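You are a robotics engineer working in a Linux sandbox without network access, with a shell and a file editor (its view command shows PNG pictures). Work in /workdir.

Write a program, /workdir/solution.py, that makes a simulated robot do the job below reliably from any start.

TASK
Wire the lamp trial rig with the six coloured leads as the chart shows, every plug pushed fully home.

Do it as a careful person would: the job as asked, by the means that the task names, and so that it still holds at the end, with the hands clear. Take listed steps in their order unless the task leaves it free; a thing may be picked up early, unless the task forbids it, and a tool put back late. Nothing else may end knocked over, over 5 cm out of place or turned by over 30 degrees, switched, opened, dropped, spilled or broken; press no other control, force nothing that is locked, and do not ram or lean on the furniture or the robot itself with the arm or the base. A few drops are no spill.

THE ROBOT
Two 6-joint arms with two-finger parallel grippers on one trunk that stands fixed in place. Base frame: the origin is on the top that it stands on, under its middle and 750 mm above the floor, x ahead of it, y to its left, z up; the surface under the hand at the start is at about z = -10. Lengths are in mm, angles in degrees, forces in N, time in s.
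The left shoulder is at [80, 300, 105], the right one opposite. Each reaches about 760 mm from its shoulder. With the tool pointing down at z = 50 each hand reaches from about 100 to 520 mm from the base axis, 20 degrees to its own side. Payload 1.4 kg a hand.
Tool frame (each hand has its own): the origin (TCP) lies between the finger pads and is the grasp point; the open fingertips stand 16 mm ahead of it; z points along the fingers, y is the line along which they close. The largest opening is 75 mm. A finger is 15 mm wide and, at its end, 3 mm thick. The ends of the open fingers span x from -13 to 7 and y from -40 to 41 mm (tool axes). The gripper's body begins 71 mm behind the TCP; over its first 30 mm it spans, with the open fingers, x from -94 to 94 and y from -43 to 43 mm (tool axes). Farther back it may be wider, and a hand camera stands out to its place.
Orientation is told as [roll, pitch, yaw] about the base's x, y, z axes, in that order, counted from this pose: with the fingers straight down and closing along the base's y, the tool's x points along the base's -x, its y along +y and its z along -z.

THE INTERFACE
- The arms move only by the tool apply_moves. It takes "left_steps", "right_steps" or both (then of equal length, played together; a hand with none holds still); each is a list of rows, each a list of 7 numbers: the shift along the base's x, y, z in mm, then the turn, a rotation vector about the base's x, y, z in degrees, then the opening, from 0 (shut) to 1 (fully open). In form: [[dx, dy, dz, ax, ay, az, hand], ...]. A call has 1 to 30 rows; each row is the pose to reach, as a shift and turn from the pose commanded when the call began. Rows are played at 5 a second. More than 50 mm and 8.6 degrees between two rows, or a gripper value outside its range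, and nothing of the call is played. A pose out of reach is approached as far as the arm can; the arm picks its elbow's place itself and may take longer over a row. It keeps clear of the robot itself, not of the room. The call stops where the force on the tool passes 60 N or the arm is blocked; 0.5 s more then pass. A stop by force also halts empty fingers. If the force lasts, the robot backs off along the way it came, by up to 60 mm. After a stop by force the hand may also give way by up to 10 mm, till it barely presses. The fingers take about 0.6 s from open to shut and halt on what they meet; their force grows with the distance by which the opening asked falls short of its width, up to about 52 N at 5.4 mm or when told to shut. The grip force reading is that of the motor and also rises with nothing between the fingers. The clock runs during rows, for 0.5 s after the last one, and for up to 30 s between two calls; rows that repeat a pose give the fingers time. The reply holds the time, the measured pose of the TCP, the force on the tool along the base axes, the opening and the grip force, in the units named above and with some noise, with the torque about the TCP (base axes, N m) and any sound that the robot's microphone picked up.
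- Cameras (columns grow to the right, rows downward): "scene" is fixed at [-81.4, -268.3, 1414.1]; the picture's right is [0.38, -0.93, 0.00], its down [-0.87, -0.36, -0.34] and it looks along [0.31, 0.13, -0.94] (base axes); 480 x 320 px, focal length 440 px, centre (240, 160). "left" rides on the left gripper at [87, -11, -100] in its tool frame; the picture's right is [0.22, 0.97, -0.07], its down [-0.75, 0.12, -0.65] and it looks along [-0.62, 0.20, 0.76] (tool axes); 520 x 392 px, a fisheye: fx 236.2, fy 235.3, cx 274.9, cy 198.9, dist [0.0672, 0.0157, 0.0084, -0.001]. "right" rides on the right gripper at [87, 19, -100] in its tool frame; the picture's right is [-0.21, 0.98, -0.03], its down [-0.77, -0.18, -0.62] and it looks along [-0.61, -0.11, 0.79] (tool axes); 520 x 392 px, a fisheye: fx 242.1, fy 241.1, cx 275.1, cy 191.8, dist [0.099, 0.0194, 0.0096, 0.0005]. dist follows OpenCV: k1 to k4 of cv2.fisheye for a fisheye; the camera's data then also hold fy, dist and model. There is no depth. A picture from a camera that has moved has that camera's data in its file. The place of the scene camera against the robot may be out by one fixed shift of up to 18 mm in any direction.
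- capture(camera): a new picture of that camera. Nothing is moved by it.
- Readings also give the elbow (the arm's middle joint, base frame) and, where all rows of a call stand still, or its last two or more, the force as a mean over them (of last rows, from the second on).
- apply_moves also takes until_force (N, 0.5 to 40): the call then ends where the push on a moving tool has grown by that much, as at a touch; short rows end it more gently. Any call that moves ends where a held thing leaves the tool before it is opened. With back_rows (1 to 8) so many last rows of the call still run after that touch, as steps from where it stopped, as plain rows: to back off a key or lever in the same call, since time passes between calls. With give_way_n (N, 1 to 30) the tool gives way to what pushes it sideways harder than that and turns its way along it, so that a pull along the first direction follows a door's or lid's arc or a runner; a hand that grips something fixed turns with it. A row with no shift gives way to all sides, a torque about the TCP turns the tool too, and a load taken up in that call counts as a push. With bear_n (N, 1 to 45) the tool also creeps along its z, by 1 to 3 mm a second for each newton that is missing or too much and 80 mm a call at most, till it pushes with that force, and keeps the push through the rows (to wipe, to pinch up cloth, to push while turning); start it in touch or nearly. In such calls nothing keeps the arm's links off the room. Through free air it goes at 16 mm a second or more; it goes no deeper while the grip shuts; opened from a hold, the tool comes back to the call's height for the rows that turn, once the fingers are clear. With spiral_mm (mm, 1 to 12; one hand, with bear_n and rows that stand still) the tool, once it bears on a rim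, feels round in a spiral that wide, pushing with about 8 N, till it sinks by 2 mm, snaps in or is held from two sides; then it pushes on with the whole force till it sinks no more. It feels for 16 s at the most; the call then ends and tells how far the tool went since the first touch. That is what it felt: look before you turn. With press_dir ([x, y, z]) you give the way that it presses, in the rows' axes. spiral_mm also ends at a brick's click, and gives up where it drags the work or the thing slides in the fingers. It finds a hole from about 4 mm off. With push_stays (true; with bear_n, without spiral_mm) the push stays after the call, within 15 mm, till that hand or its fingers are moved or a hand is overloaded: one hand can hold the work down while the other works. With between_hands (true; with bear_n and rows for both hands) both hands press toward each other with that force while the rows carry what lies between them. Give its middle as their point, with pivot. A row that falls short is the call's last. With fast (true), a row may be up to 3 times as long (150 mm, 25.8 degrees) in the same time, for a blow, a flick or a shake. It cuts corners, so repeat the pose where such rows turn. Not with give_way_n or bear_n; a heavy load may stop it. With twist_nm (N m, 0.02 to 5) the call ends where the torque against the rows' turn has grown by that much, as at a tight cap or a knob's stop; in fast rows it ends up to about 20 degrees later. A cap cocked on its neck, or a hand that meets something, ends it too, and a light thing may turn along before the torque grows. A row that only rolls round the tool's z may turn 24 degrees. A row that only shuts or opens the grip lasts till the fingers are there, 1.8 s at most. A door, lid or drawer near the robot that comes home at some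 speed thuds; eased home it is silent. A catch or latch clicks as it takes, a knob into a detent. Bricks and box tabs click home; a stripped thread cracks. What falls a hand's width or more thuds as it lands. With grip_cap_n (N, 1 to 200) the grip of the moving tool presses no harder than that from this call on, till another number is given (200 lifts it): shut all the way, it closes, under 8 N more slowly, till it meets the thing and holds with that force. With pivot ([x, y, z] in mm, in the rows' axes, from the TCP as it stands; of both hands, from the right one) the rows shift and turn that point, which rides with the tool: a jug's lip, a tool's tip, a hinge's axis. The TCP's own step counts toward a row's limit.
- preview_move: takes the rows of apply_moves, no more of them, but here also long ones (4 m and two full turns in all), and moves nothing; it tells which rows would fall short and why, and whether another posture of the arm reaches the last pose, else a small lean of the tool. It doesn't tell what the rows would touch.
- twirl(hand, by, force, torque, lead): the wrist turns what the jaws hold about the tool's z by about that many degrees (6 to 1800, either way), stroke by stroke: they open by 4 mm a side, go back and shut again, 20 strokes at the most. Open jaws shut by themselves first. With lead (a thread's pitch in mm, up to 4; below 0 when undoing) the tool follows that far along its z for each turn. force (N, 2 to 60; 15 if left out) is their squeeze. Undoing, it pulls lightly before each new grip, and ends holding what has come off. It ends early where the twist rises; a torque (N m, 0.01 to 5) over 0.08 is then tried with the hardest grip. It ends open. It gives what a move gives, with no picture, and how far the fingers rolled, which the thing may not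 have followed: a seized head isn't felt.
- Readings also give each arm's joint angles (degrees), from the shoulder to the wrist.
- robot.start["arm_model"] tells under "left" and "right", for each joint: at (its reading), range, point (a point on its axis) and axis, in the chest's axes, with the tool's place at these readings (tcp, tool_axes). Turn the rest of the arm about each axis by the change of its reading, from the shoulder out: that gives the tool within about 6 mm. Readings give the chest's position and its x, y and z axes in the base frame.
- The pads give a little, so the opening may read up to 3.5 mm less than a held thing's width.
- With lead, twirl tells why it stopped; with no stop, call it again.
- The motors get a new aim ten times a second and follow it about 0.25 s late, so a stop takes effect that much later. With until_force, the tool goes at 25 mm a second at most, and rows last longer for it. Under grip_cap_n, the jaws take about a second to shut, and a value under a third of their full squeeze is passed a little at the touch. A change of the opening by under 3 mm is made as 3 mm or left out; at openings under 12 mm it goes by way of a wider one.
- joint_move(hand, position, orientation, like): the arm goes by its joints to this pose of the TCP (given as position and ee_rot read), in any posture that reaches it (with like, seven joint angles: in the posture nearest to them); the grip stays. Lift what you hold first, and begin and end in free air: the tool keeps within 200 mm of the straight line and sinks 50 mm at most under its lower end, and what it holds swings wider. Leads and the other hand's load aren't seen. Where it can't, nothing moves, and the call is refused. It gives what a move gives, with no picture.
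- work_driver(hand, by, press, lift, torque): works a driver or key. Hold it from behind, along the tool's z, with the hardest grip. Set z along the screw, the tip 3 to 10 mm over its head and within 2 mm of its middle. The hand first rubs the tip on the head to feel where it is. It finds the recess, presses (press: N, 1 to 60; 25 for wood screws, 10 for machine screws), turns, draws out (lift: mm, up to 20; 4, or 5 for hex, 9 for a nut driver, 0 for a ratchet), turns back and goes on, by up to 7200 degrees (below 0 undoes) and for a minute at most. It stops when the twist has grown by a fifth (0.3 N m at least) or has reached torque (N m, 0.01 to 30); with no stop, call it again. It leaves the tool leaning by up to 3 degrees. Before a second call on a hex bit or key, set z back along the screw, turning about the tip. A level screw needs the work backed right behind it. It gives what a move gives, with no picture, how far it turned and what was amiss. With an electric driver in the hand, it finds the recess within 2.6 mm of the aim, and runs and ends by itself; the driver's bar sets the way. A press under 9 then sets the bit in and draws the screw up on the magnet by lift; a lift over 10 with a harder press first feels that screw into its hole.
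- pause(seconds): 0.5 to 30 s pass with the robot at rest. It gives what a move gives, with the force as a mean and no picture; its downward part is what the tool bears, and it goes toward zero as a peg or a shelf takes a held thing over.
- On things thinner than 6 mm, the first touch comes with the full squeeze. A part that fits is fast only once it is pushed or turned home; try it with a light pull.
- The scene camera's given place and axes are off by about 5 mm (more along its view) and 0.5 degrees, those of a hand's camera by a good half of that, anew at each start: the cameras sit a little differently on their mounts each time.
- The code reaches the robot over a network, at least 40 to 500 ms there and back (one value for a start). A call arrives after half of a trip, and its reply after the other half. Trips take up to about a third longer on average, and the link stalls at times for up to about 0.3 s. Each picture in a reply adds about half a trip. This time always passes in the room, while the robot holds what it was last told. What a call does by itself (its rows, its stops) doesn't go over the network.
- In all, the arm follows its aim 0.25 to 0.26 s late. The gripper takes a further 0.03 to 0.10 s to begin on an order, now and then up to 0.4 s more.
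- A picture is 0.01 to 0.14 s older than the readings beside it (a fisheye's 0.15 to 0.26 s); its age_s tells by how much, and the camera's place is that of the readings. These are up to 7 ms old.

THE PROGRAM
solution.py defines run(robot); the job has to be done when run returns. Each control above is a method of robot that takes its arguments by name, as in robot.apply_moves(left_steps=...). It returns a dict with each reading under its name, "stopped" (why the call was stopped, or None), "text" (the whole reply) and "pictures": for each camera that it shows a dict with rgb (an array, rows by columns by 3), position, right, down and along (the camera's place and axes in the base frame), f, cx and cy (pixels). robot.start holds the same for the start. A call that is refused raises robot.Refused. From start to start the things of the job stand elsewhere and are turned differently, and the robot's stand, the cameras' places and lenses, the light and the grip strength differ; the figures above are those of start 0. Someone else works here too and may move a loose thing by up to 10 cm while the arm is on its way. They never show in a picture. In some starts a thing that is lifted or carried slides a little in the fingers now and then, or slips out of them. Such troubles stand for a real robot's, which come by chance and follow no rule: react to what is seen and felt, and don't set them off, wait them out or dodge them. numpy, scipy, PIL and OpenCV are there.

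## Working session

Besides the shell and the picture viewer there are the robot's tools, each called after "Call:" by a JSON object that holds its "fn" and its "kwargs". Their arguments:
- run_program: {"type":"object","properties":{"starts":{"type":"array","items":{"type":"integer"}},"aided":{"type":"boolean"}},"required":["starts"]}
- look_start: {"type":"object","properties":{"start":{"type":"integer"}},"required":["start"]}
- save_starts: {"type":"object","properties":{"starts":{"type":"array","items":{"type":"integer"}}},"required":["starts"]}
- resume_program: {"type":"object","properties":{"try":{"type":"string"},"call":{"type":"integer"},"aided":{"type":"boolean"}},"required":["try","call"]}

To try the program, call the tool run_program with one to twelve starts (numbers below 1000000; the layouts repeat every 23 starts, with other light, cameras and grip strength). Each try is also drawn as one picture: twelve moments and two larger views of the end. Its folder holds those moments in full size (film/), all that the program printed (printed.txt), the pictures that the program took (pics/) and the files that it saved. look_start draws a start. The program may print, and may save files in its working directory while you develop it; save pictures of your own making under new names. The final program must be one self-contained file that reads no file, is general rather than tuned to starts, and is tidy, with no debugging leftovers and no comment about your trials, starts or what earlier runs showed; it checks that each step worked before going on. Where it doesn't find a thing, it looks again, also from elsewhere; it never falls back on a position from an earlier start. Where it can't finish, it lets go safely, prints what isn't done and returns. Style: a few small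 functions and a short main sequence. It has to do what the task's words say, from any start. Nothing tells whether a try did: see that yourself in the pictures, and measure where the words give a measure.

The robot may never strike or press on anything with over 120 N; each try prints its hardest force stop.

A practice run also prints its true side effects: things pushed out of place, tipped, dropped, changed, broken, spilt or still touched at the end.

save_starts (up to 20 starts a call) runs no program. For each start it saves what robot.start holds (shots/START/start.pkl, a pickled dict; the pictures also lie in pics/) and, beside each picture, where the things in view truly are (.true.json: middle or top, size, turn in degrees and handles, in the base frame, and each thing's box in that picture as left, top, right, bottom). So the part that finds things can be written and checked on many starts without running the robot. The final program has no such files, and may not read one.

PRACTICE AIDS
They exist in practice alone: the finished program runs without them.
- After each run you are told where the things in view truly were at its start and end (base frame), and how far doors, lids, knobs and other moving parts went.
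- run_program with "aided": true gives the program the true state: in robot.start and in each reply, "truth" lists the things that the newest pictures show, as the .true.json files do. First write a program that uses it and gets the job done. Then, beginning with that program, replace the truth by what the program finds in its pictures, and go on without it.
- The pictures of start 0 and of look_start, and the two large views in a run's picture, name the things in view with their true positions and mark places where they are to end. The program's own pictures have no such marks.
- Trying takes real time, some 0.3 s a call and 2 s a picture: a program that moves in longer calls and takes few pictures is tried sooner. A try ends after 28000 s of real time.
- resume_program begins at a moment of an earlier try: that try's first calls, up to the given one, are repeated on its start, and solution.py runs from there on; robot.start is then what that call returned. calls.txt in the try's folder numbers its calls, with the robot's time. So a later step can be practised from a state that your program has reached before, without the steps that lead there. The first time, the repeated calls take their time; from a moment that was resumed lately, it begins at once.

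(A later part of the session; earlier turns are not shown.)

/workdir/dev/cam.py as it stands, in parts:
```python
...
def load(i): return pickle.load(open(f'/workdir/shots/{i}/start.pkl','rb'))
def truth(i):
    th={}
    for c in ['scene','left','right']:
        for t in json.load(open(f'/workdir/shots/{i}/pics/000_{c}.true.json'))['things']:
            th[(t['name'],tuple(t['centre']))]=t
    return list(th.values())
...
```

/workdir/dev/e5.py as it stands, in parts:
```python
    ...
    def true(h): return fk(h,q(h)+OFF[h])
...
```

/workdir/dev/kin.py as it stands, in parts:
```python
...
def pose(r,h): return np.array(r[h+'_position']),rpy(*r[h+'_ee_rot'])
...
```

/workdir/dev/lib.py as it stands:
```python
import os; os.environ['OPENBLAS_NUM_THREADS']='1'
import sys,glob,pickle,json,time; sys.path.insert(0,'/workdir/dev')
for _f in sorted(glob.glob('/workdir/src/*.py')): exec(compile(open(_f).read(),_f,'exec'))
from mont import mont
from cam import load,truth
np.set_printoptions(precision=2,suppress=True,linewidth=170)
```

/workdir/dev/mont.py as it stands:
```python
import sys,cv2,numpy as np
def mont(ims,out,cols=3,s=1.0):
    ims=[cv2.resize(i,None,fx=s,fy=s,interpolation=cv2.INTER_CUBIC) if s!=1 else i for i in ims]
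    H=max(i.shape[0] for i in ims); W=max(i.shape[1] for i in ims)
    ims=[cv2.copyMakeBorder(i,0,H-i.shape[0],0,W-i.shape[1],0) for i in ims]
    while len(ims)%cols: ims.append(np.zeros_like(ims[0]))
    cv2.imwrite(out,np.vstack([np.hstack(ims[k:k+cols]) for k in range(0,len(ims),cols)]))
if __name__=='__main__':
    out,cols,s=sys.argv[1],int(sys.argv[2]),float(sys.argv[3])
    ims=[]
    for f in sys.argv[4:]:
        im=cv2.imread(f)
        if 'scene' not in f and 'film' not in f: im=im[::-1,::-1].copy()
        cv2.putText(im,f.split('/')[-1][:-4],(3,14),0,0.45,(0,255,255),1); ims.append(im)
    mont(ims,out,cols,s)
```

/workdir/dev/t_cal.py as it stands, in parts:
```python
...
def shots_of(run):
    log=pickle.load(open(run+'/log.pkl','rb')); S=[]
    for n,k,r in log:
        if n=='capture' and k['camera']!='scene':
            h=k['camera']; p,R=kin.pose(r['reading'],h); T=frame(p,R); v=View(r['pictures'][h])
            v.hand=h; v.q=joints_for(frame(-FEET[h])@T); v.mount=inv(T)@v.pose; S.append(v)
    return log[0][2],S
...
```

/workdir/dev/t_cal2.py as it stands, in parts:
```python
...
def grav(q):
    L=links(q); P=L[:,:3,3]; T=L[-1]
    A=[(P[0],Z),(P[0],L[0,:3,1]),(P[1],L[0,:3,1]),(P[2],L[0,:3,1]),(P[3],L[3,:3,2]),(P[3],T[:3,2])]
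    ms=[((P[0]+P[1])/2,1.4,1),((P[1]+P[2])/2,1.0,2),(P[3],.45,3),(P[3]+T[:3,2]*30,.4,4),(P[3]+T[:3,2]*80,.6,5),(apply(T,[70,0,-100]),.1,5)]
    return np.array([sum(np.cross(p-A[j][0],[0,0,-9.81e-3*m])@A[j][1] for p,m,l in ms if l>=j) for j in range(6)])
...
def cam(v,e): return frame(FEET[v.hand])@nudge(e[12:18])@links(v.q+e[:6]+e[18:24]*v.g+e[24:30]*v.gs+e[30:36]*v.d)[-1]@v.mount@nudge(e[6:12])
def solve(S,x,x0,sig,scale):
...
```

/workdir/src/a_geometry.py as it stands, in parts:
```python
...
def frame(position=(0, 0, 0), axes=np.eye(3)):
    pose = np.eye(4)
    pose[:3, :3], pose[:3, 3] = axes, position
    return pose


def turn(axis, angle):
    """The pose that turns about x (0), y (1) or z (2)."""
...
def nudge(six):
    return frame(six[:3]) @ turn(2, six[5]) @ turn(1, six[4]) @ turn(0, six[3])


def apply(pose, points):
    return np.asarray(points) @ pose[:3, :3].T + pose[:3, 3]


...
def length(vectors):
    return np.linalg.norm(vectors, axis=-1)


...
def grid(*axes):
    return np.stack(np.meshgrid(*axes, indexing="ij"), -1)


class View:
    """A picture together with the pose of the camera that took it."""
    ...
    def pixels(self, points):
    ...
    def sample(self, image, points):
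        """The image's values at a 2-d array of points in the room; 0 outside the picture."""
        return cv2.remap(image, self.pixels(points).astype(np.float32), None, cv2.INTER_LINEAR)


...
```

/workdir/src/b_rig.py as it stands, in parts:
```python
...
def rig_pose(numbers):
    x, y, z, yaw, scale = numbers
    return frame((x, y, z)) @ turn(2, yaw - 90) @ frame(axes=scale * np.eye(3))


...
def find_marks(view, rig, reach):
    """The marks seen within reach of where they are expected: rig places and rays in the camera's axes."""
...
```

View /workdir/v/a.png

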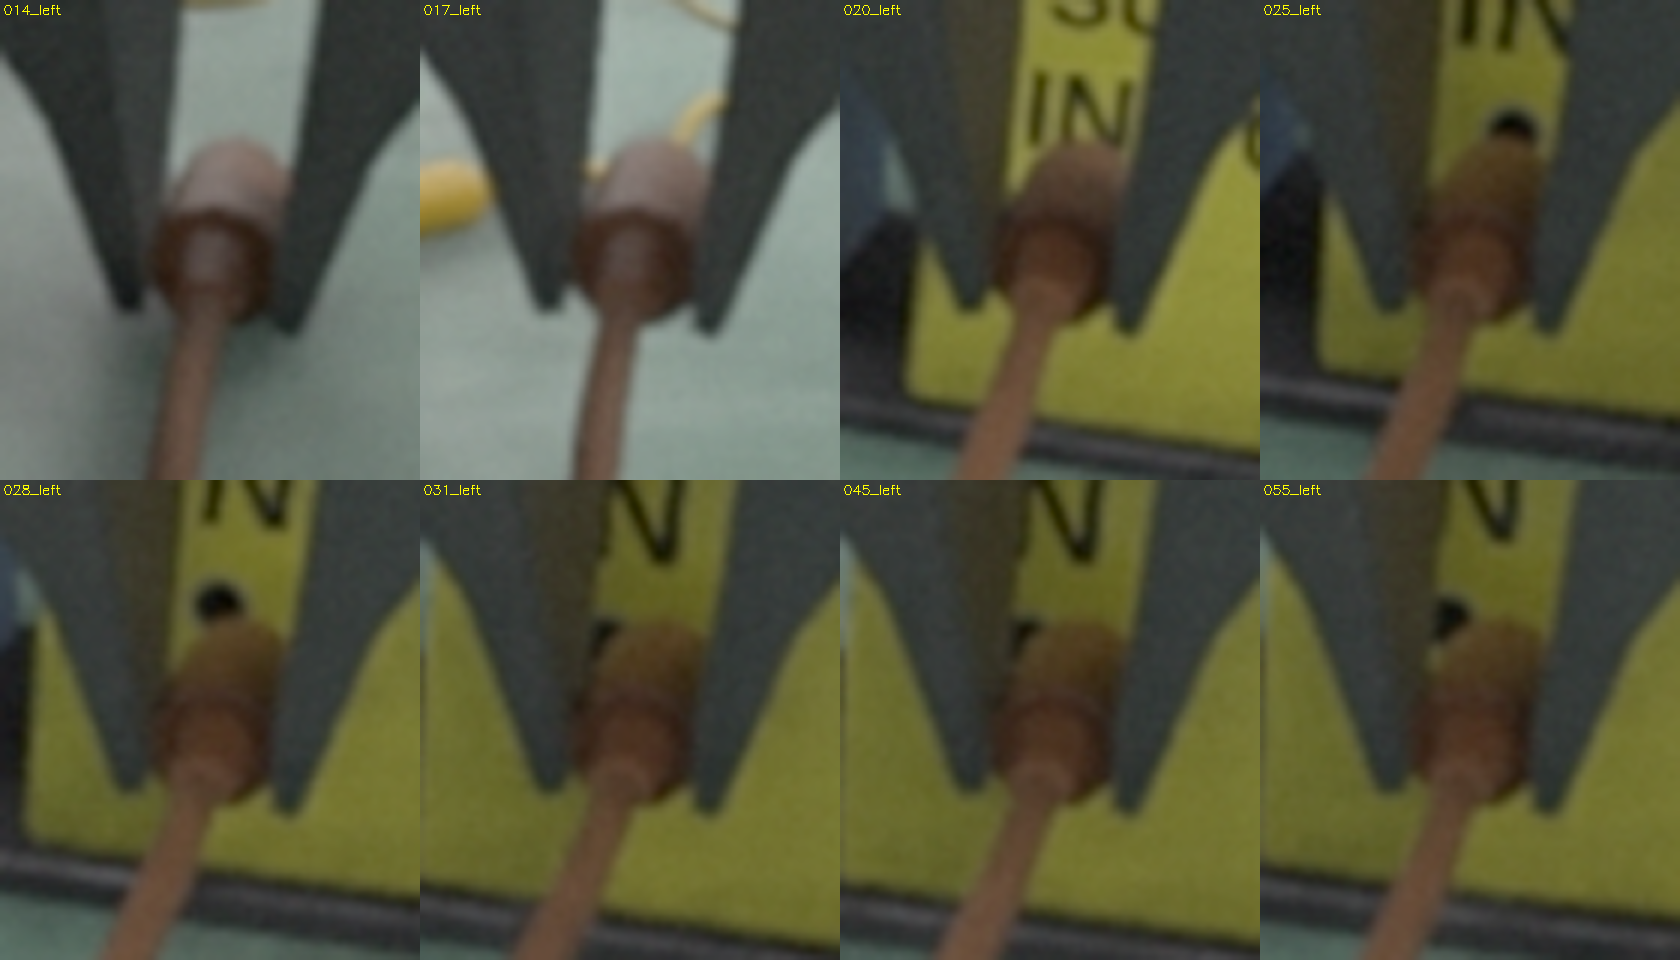

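```bash
cd /workdir && cat dev/t_cal.py dev/cam.py dev/e3.py; cat runs/007_start0/pics/031_left.json; python3 - <<'E'
import pickle
L=pickle.load(open('runs/007_start0/log.pkl','rb'))
print(L[12][2]['text']); print(L[13][2]['text']); print({k:v for k,v in L[13][2]['pictures']['left'].items() if k!='rgb'} if 'pictures' in L[13][2] and L[13][2]['pictures'] else None)
print([ (t['name'],t.get('centre'),t.get('size')) for t in L[0][2]['truth']])
E
```

```text
from lib import *
import kin
def shots_of(run):
    log=pickle.load(open(run+'/log.pkl','rb')); S=[]
    for n,k,r in log:
        if n=='capture' and k['camera']!='scene':
            h=k['camera']; p,R=kin.pose(r['reading'],h); T=frame(p,R); v=View(r['pictures'][h])
            v.hand=h; v.q=joints_for(frame(-FEET[h])@T); v.mount=inv(T)@v.pose; S.append(v)
    return log[0][2],S
def cam(v,e): return frame(FEET[v.hand])@nudge(e[12:18])@links(v.q+e[:6])[-1]@v.mount@nudge(e[6:12])
def solve(S,x,x0,sig,scale):
    def res(x,prior=True):
        rig=rig_pose(x[:5]); out=[]
        for v in S:
            e=x[5:24] if v.hand=='left' else x[24:]
            m=v.marks[:,1]; th=np.arccos(m[:,2:])*(1+e[18]/100); m=np.c_[unit(m[:,:2])*np.sin(th),np.cos(th)]
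            out.append((unit(apply(inv(cam(v,e))@rig,v.marks[:,0]))-m)*240)
        r=np.vstack(out)
        if not prior: return r
        n=length(r)[:,None]/scale+1e-9
        return np.r_[(r/scale*np.sqrt(np.log1p(n*n))/n).ravel(),(x-x0)/sig]
    x=least_squares(res,x,x_scale=sig,max_nfev=15).x
    return x,length(res(x,False))
for run in sys.argv[1:]:
    st,S=shots_of(run)
    x0=np.r_[spot_rig([View(p) for p in st['pictures'].values()]),np.zeros(38)]; x=x0.copy()
    def sigs(bt,br,f): a=[2]*6+[4]*3+[.4]*3+[bt]*3+[br,br,1e-3,f]; return np.array([50,50,15,5,.03]+a+a)
    for reach,sc in((20,8),(10,3),(4,1.5)):
        for v in S:
            v.pose=cam(v,x[5:24] if v.hand=='left' else x[24:]); v.marks=find_marks(v,rig_pose(x[:5]),reach)
        x,e=solve(S,x,x0,sigs(1e-3,1e-3,1e-3),sc); print(reach,len(e),np.percentile(e,[50,90,98]),x[:5])
    print([len(v.marks) for v in S])
    for o in ((1e-3,1e-3,1e-3),(1e-3,1e-3,1),(1e-3,1.5,1e-3),(3,1.5,1e-3),(3,1.5,1)):
        y,e=solve(S,x,x0,sigs(*o),1.5); print(o,np.percentile(e,[50,90,98]),y[:5]*[1,1,1,1,100]); print('   ',y[5:24]); print('   ',y[24:])
import numpy as np, cv2, json, pickle
def camR(c): return np.array([c['right'],c['down'],c['along']],float).T
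def project(c,P):
    P=np.asarray(P,float); q=(P-np.asarray(c['position']))@camR(c)
    if c.get('model')=='fisheye':
        r=np.hypot(q[...,0],q[...,1])+1e-12; th=np.arctan2(r,q[...,2]); k=c['dist']; t2=th*th
        d=th*(1+t2*(k[0]+t2*(k[1]+t2*(k[2]+t2*k[3]))))
        return np.stack([c['cx']+c['f']*d*q[...,0]/r,c['cy']+c['fy']*d*q[...,1]/r],-1)
    return np.stack([c['cx']+c['f']*q[...,0]/q[...,2],c['cy']+c.get('fy',c['f'])*q[...,1]/q[...,2]],-1)
def load(i): return pickle.load(open(f'/workdir/shots/{i}/start.pkl','rb'))
def truth(i):
    th={}
    for c in ['scene','left','right']:
        for t in json.load(open(f'/workdir/shots/{i}/pics/000_{c}.true.json'))['things']:
            th[(t['name'],tuple(t['centre']))]=t
    return list(th.values())
def unproject(c,uv):
    uv=np.asarray(uv,float); x=(uv[...,0]-c['cx'])/c['f']; y=(uv[...,1]-c['cy'])/c.get('fy',c['f'])
    if c.get('model')=='fisheye':
        d=np.hypot(x,y)+1e-12; k=c['dist']; T=np.linspace(0,1.6,2000); t2=T*T
        th=np.interp(d,T*(1+t2*(k[0]+t2*(k[1]+t2*(k[2]+t2*k[3])))),T)
        q=np.stack([np.sin(th)*x/d,np.sin(th)*y/d,np.cos(th)],-1)
    else:
        q=np.stack([x,y,np.ones_like(x)],-1); q/=np.linalg.norm(q,axis=-1,keepdims=True)
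    return q@camR(c).T
def moved(c,x):
    from scipy.spatial.transform import Rotation as Rot
    R=Rot.from_rotvec(np.radians(x[3:6])).as_matrix(); c=dict(c)
    for k in ('right','down','along'): c[k]=R@c[k]
    c['position']=np.asarray(c['position'])+x[:3]; return c
def run(robot):
    b=Bot(robot); H=('left','right')
    b.jm('left',[280,250,140],rpy(0,-20,0)); b.jm('right',[300,-250,140],rpy(0,-20,0))
    L=[([280,300,140],-10,0),([300,200,130],-10,0),([320,110,120],-15,-10),([330,100,70],-30,-20),([340,160,40],-33,5),([330,230,30],-35,7),([320,310,35],-33,7),([310,380,60],-30,-20),
       ([280,300,60],-25,-50),([260,200,50],-30,-85),([240,120,50],-30,-110),([200,150,120],0,-100),([260,200,150],0,-50),([270,250,160],10,0),([260,280,120],0,50),([260,260,50],-30,60),([240,280,40],-30,95),([220,400,40],-30,110),([260,350,100],-10,40),([300,280,100],-20,0)]
    Rr=[([320,-400,140],-10,0),([340,-320,130],-10,0),([370,-400,120],-15,10),([410,-440,50],-30,7),([400,-360,40],-33,7),([400,-280,30],-35,7),([380,-170,35],-33,7),([360,-80,40],-30,15),
       ([340,-200,90],-25,0),([320,-350,50],-30,-50),([260,-400,50],-30,-100),([260,-350,120],0,-90),([300,-300,150],0,-50),([300,-250,160],10,0),([300,-150,120],0,50),([330,-100,50],-30,60),([260,-100,40],-30,95),([220,-80,40],-30,125),([300,-100,100],-10,40),([340,-150,100],-20,0)]
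    for i,(l,r) in enumerate(zip(L,Rr)):
        b.g={h:[1,.35,.18,0][i%4] for h in H}
        b.go({'left':(l[0],rpy(0,l[1],l[2])),'right':(r[0],rpy(0,r[1],r[2]))},hold=4)
        for h in H: b.cap(h)
    b.save()
{"position": [236.6, 181.3, 74.9], "right": [-0.3271, 0.9419, -0.0763], "down": [0.2442, 0.1623, 0.9561], "along": [0.9129, 0.2941, -0.283], "f": 236.2, "cx": 274.9, "cy": 198.9, "fy": 235.3, "dist": [0.0672, 0.0157, 0.0084, -0.001], "model": "fisheye", "age_s": 0.229}taken
takenTraceback (most recent call last):
  File "<stdin>", line 3, in <module>
KeyError: 'left'
```

```bash
cd /workdir && cat > dev/t_cal3.py <<'E'
from lib import *
import kin
sys.argv=sys.argv[:1]
from t_cal import shots_of
from t_cal2 import *
out=[]
for runs in (['runs/005_start0','runs/007_start0'],['runs/005_start23']):
    S=[]
    for run in runs:
        st,s=shots_of(run); prev={}
        for v in s: v.g=grav(v.q); v.gs=np.tanh(v.g/.03); v.d=np.clip(v.q-prev.get(v.hand,v.q),-1,1); prev[v.hand]=v.q
        S+=s[:12] if '007' in run else s
    x0=np.r_[422,-74,30,5,1,np.zeros(2*N)]; x=x0.copy()
    def sigs(br,g,gs,d): a=[2]*6+[4]*3+[.4]*3+[0]*3+[br,br,0]+[0,g/3,g/3,g,g,3*g]+[0,0,0,gs,gs,gs]+[d]*6; return np.array([50,50,15,5,.03]+a+a)
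    for reach,sc in((20,8),(10,3),(5,1.5),(5,1)):
        for v in S:
            v.pose=cam(v,x[5:5+N] if v.hand=='left' else x[5+N:]); v.marks=find_marks(v,rig_pose(x[:5]),reach)
        x,e=solve(S,x,x0,sigs(1,1,0,.3) if sc<2 else sigs(0,0,0,0),sc)
    print(np.percentile(e,[50,90,98]),x[:5]*[1,1,1,1,100]); print(x[5:].reshape(2,6,6))
    for v in S: v.pose=cam(v,x[5:5+N] if v.hand=='left' else x[5+N:]); v.tool=v.pose@inv(v.mount@nudge((x[5:5+N] if v.hand=='left' else x[5+N:])[6:12]))
    pickle.dump((x,[v.__dict__ for v in S]),open('/tmp/cal%d.pkl'%len(runs),'wb'))
    for v in S[:2]:
        im=cv2.resize((255*(v.rgb[...,::-1]/255)**.6).astype(np.uint8),None,fx=5,fy=5,interpolation=cv2.INTER_CUBIC)
        for T,c in((v.tool,(0,0,255)),(v.pose@inv(v.mount),(255,255,0))):
            for p in v.pixels(apply(T,[[xx,y,16] for y in(-37.5,37.5) for xx in (7,0,-13)])): cv2.circle(im,tuple(((p+.5)*5).astype(int)),3,c,-1)
        out.append(im[130*5:230*5,160*5:350*5][::-1,::-1])
mont(out,'v/a.png',2)
E
python3 dev/t_cal3.py;  python3 - <<'E'
import pickle
L=pickle.load(open('/workdir/runs/007_start0/log.pkl','rb'))
print(L[11][2]['text'])
print([ (t['name'],t.get('centre'),t.get('size')) for t in L[0][2]['truth']])
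E
```

```text
[0.31 0.66 2.67] [421.51 -73.85  34.28   5.25  98.66]
[[[-1.26  0.63  0.33 -0.65  0.11 -0.41]
  [-1.1   2.48  4.95  0.09  0.22  0.19]
  [ 0.    0.    0.    0.11 -1.54  0.  ]
  [ 0.    0.03 -0.04  0.4   0.57  0.45]
  [ 0.    0.    0.    0.    0.    0.  ]
  [-0.17 -0.02 -0.01 -0.09 -0.08 -0.1 ]]

 [[-1.51  0.26 -0.23  2.81  0.51 -1.3 ]
  [-0.25  0.87 -3.46  0.02 -0.05 -0.1 ]
  [ 0.    0.    0.   -0.19 -0.83  0.  ]
  [ 0.    0.04  0.07  0.34  0.68  0.08]
  [ 0.    0.    0.    0.    0.    0.  ]
  [-0.2  -0.05 -0.02 -0.02 -0.14 -0.11]]]
[0.31 0.54 1.41] [420.77 -73.41  34.83   5.25  98.52]
[[[-1.27  0.3   0.14 -0.47  0.09 -0.02]
  [ 2.75 -0.85  0.68  0.09  0.02 -0.07]
  [ 0.    0.    0.    0.13 -1.4   0.  ]
  [ 0.    0.05  0.    0.28  0.38  0.66]
  [ 0.    0.    0.    0.    0.    0.  ]
  [-0.16  0.    0.   -0.07 -0.1  -0.1 ]]

 [[-1.34  0.27 -0.81  2.68  0.35 -1.08]
  [-2.58 -2.62 -0.22  0.23 -0.07 -0.01]
  [ 0.    0.    0.   -0.12 -0.95  0.  ]
  [ 0.    0.05  0.21  0.23  0.57  0.22]
  [ 0.    0.    0.    0.    0.    0.  ]
  [-0.19 -0.08 -0.04 -0.02 -0.1  -0.09]]]
time_s: 12.7
left_position: [365.2, -16.0, 9.0]
left_ee_rot: [-0.6, -33.6, -98.1]
left_ft_force: [-0.7, 1.4, 8.1]
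left_mean force: [-0.27, 1.24, 7.39]
left_moment: [0.03, 0.04, 0.02]
left_width: 12.3
left_grasp_force: 51.7
left_joint angles: [39.7, 29.7, 0.0, 95.5, 36.1, 61.5, -53.8]
left_elbow: [176.0, 204.0, 333.8]
right_position: [279.9, -300.7, 141.4]
right_ee_rot: [0.1, -29.1, 59.7]
right_ft_force: [1.7, 0.3, 1.0]
right_mean force: [0.78, 0.22, 1.01]
right_moment: [-0.04, 0.04, -0.04]
right_width: 75.0
right_grasp_force: 0.1
right_joint angles: [-10.7, -18.2, 0.0, 116.2, 71.4, 62.7, -67.8]
right_elbow: [-1.0, -288.1, 356.0]
left joints allow a turn about the tool's z of: [60.0, -180.0]
chest position: [0.1, -0.0, 104.9]
chest axes: [[1.0, 0.0, 0.0001], [0.0, 1.0, 0.0], [-0.0001, 0.0, 1.0]]
[('brown rig lead', [354.0, 109.0, -7.0], None), ('brown lead plug', [298.0, 231.0, -3.0], [13.0, 13.0, 43.0]), ('brown lead plug', [358.0, -30.0, -3.0], [13.0, 13.0, 43.0]), ('black rig lead', [202.0, 20.0, -7.0], None), ('black lead plug', [186.0, 164.0, -3.0], [13.0, 13.0, 43.0]), ('black lead plug', [154.0, -124.0, -3.0], [13.0, 13.0, 43.0]), ('purple rig lead', [279.0, 173.0, -7.0], None), ('purple lead plug', [188.0, 270.0, -3.0], [13.0, 13.0, 43.0]), ('purple lead plug', [285.0, 41.0, -3.0], [13.0, 13.0, 43.0]), ('red rig lead', [165.0, -233.0, -7.0], None), ('red lead plug', [205.0, -36.0, -3.0], [13.0, 13.0, 43.0]), ('red lead plug', [199.0, -412.0, -3.0], [13.0, 13.0, 43.0]), ('yellow rig lead', [338.0, -274.0, -7.0], None), ('yellow lead plug', [400.0, -140.0, -3.0], [13.0, 13.0, 43.0]), ('yellow lead plug', [362.0, -416.0, -3.0], [13.0, 13.0, 43.0]), ('white rig lead', [303.0, -326.0, -7.0], None)]
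```

View /workdir/v/a.png

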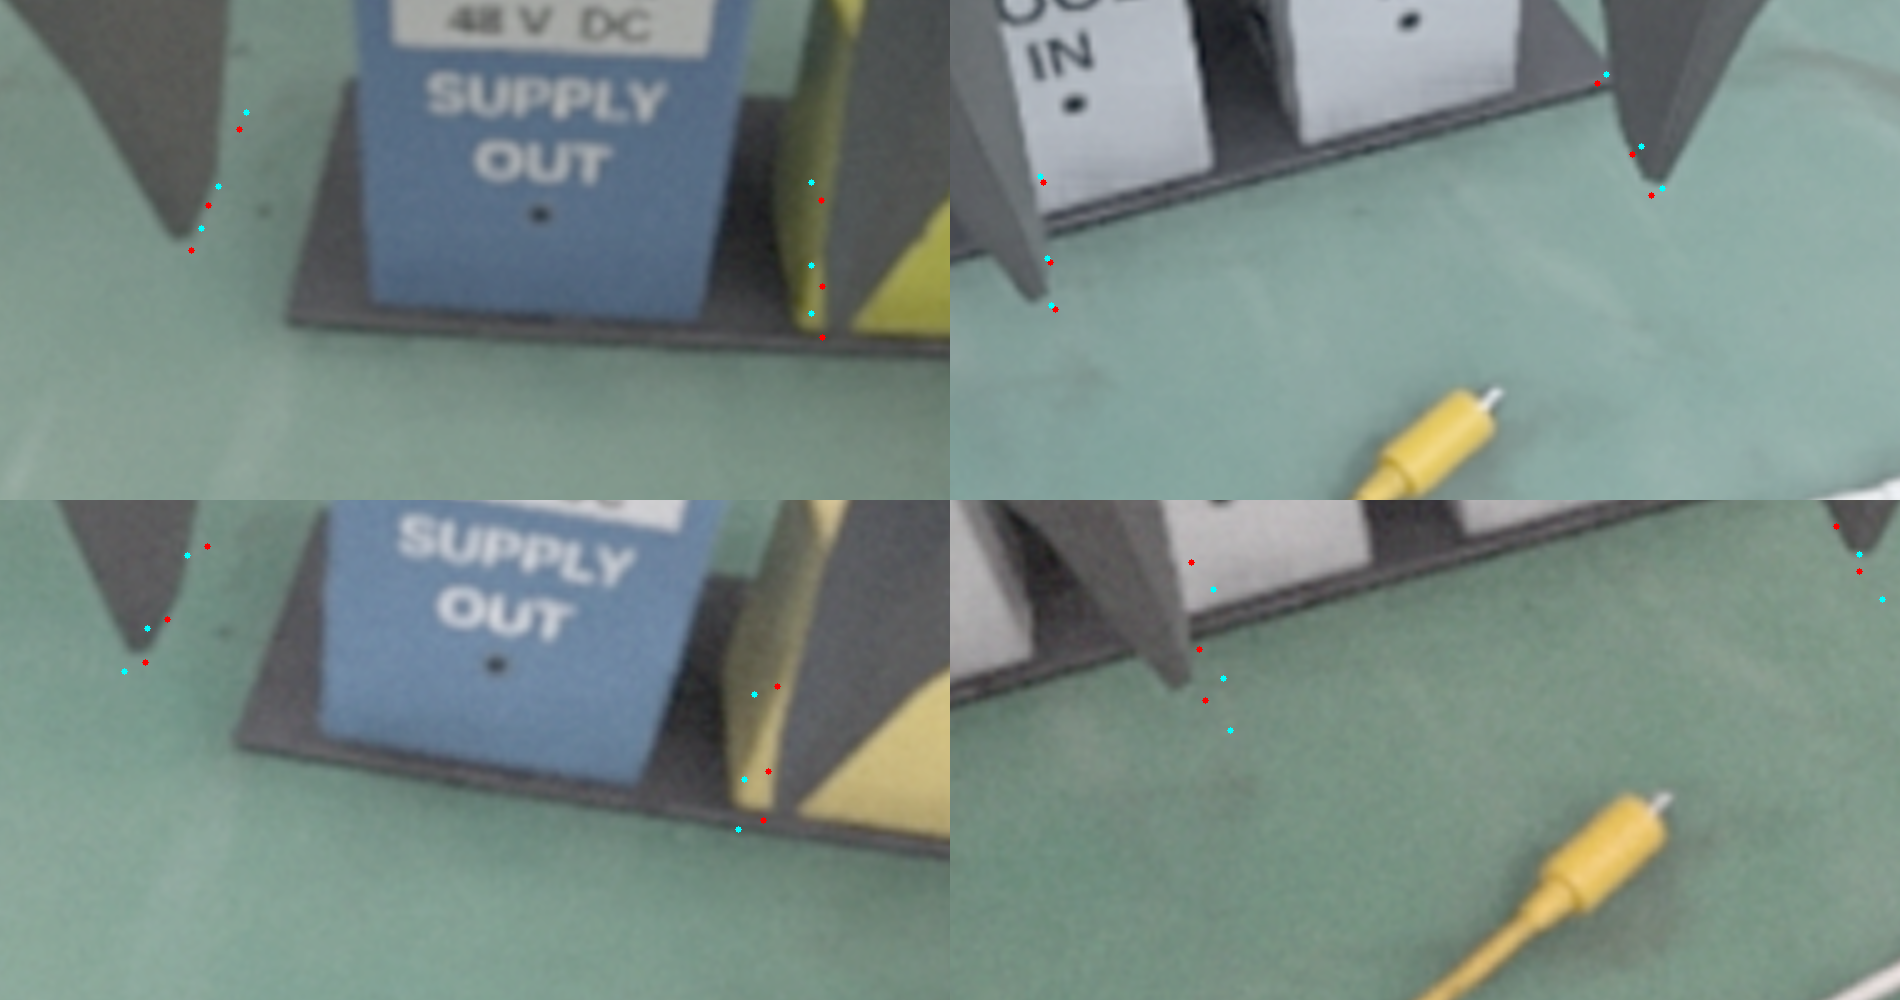

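```bash
cd /workdir && cat >> dev/lib.py <<'E'
def calviews(f):
    x,D=pickle.load(open(f,'rb')); S=[]
    for d in D: v=View.__new__(View); v.__dict__.update(d); S.append(v)
    return x,S
E
cp /tmp/cal2.pkl dev/cal0.pkl; cp /tmp/cal1.pkl dev/cal23.pkl
cat > dev/t_o.py <<'E'
from lib import *
x,S=calviews('dev/cal0.pkl'); out=[]
T=[t for t in truth(0) if 'plug' in t['name']]
for t in [T[i] for i in (0,1,5,8,9)]:
    c=np.array(t['centre']); F=frame(c)@turn(2,t['yaw']+90)
    P=apply(F,grid(np.arange(35,-35,-.3),np.arange(25,-25,-.3),[0])[:,:,0])
    ok=[v for v in S[:40] if (abs(v.pixels(c)-[260,196])<[240,180]).all()]
    ok.sort(key=lambda v:length(v.pose[:3,3]-c))
    for v in (ok*10)[:10]:
        im=v.sample(v.rgb,P)[...,::-1].copy(); e=apply(inv(F),v.pose[:3,3])
        for a in (-21.5,0,21.5): cv2.circle(im,(int(25/.3),int((35-a)/.3)),2,(255,0,0),-1)
        cv2.putText(im,v.hand[0]+' %d %d %d'%tuple(e),(2,12),0,.4,(0,0,0)); out.append(im)
mont(out,'v/a.png',10)
E
python3 dev/t_o.py
```

```text
(no output)
```

View /workdir/v/a.png

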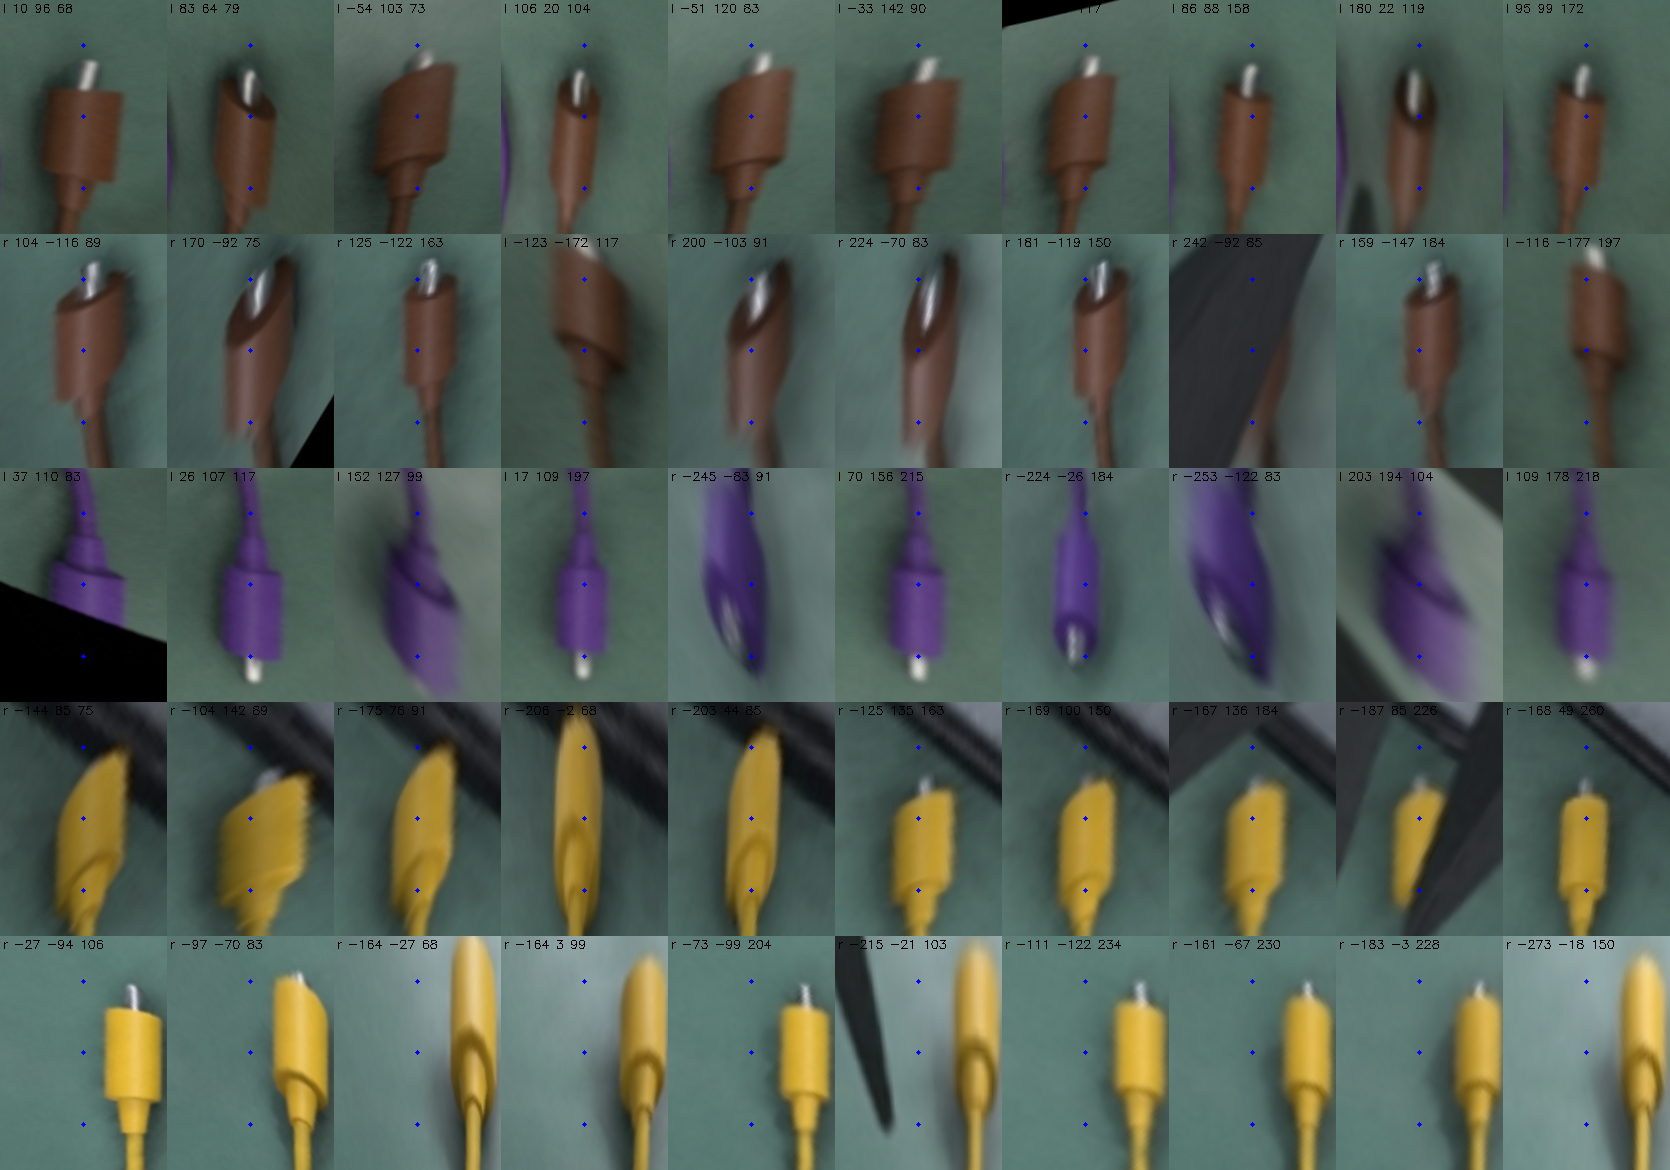

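```bash
cd /workdir && cat > dev/t_col.py <<'E'
from lib import *
rows={}
for i in range(32):
    st=load(i)
    for c in ('left','right'):
        rgb=st['pictures'][c]['rgb']; v=View(st['pictures'][c])
        for t in json.load(open(f'shots/{i}/pics/000_{c}.true.json'))['things']:
            if 'plug' not in t['name']: continue
            l,tp,r,b=t['box']; x,y=int((l+r)/2),int((tp+b)/2)
            if min(x,y)<24 or x>495 or y>367 or length(v.pose[:3,3]-t['centre'])>330: continue
            rows.setdefault(t['name'].split()[0],[]).append(rgb[y-24:y+24,x-24:x+24,::-1][::-1,::-1])
print({k:len(v) for k,v in rows.items()})
out=[]
for k,v in rows.items(): out+=(v+[0*v[0]]*40)[:40]
mont(out,'v/a.png',20,2)
E
python3 dev/t_col.py
```

```text
Traceback (most recent call last):
  File "/workdir/dev/t_col.py", line 9, in <module>
    l,tp,r,b=t['box']; x,y=int((l+r)/2),int((tp+b)/2)
             ~^^^^^^^
KeyError: 'box'
```

View /workdir/v/a.png

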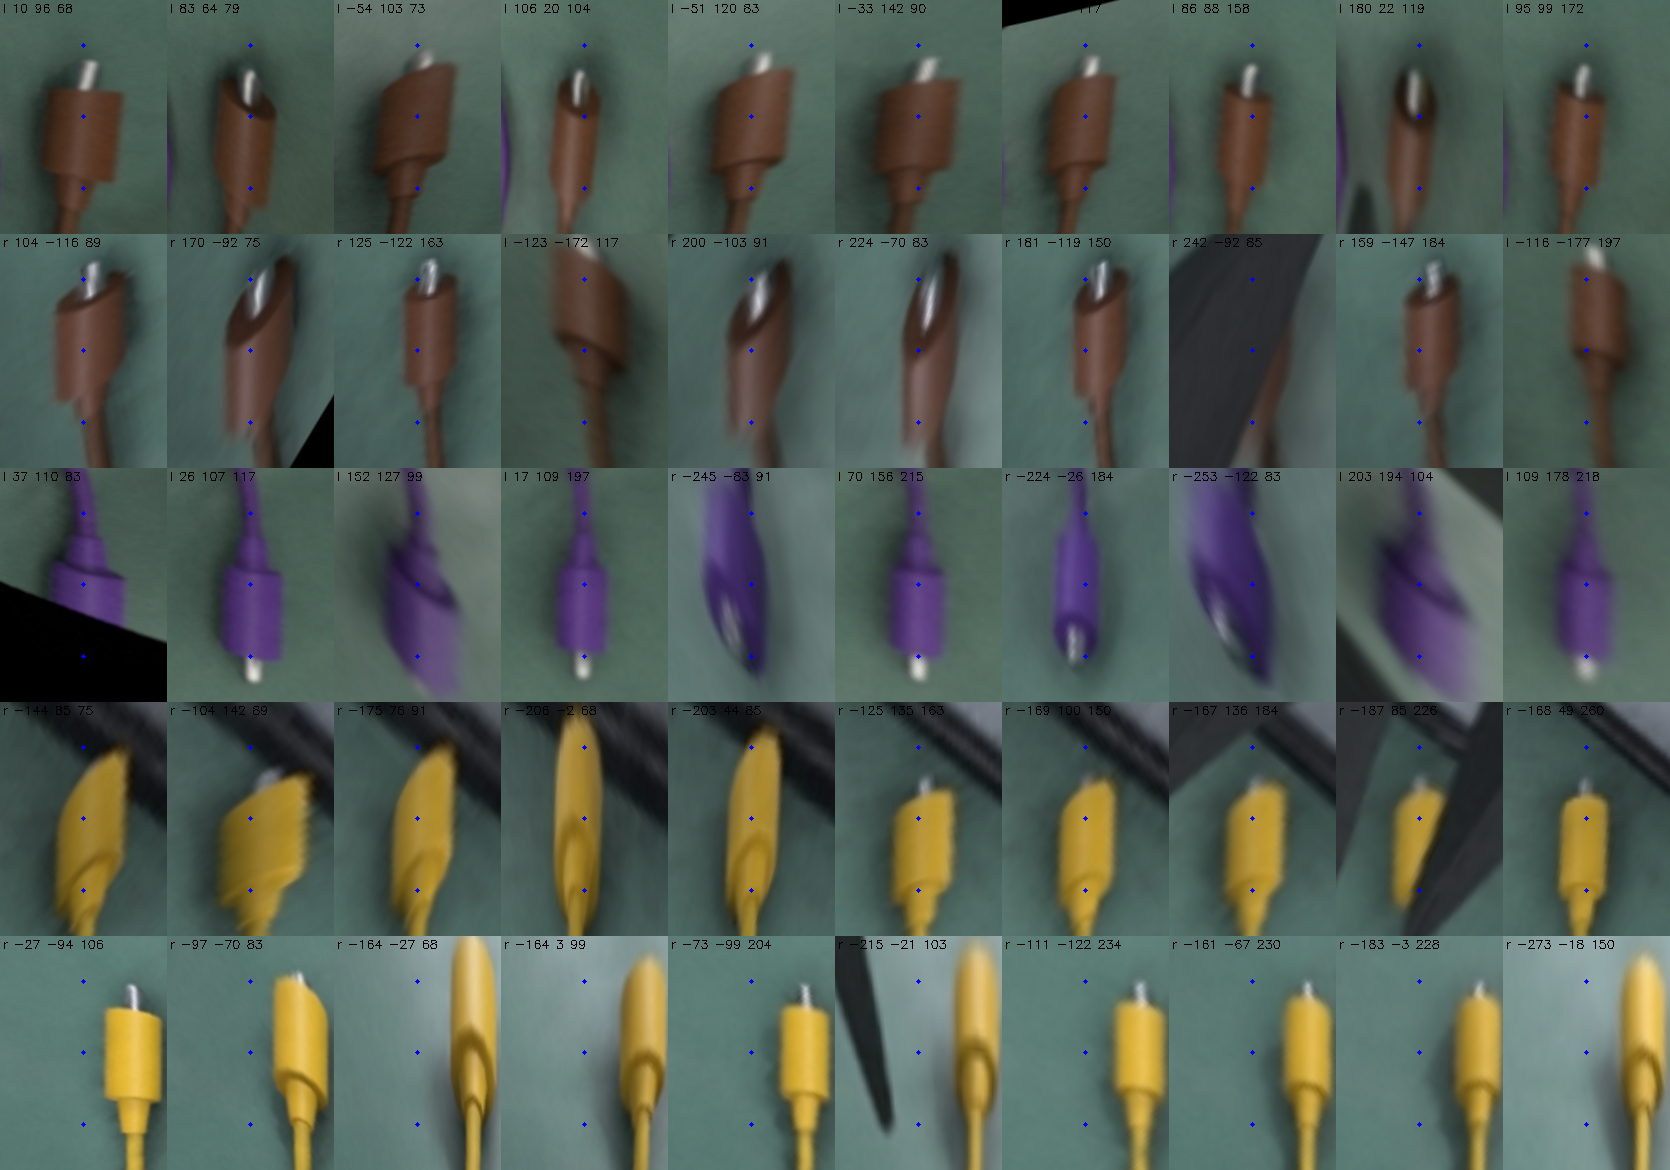

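```bash
cd /workdir && python3 -c "
import json;print(json.load(open('shots/0/pics/000_left.true.json'))['things'][:3])"; sed -i "s/l,tp,r,b=t\['box'\]/l,tp,r,b=[t[k] for k in t if 'box' in k][0]/" dev/t_col.py; python3 dev/t_col.py
```

```text
[{'name': 'brown rig lead', 'centre': [354.0, 109.0, -7.0], 'corners': [[305.0, 212.0, -4.0], [305.0, 212.0, -4.0], [361.0, -11.0, -4.0], [361.0, -11.0, -4.0]], 'top_z': -4.0, 'box': [-16, -1, 180, 102]}, {'name': 'brown lead plug', 'centre': [298.0, 231.0, -3.0], 'size': [13.0, 13.0, 43.0], 'yaw': 26.0, 'tilt': 90, 'foot_top_z': [-10.0, 3.0], 'box': [176, -18, 228, 7]}, {'name': 'brown lead plug', 'centre': [358.0, -30.0, -3.0], 'size': [13.0, 13.0, 43.0], 'yaw': 170.0, 'tilt': 90, 'foot_top_z': [-10.0, 4.0], 'box': [-10, 51, -2, 61]}]Traceback (most recent call last):
  File "/workdir/dev/t_col.py", line 9, in <module>
    l,tp,r,b=[t[k] for k in t if 'box' in k][0]; x,y=int((l+r)/2),int((tp+b)/2)
             ~~~~~~~~~~~~~~~~~~~~~~~~~~~~~~~^^^
IndexError: list index out of range
```

```bash
cd /workdir && sed -i "s/if 'plug' not in t\['name'\]: continue/if 'plug' not in t['name'] or 'box' not in t: continue/" dev/t_col.py; python3 dev/t_col.py
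```

```text
{'yellow': 29, 'brown': 21, 'white': 5, 'black': 4, 'purple': 2, 'red': 2}
```

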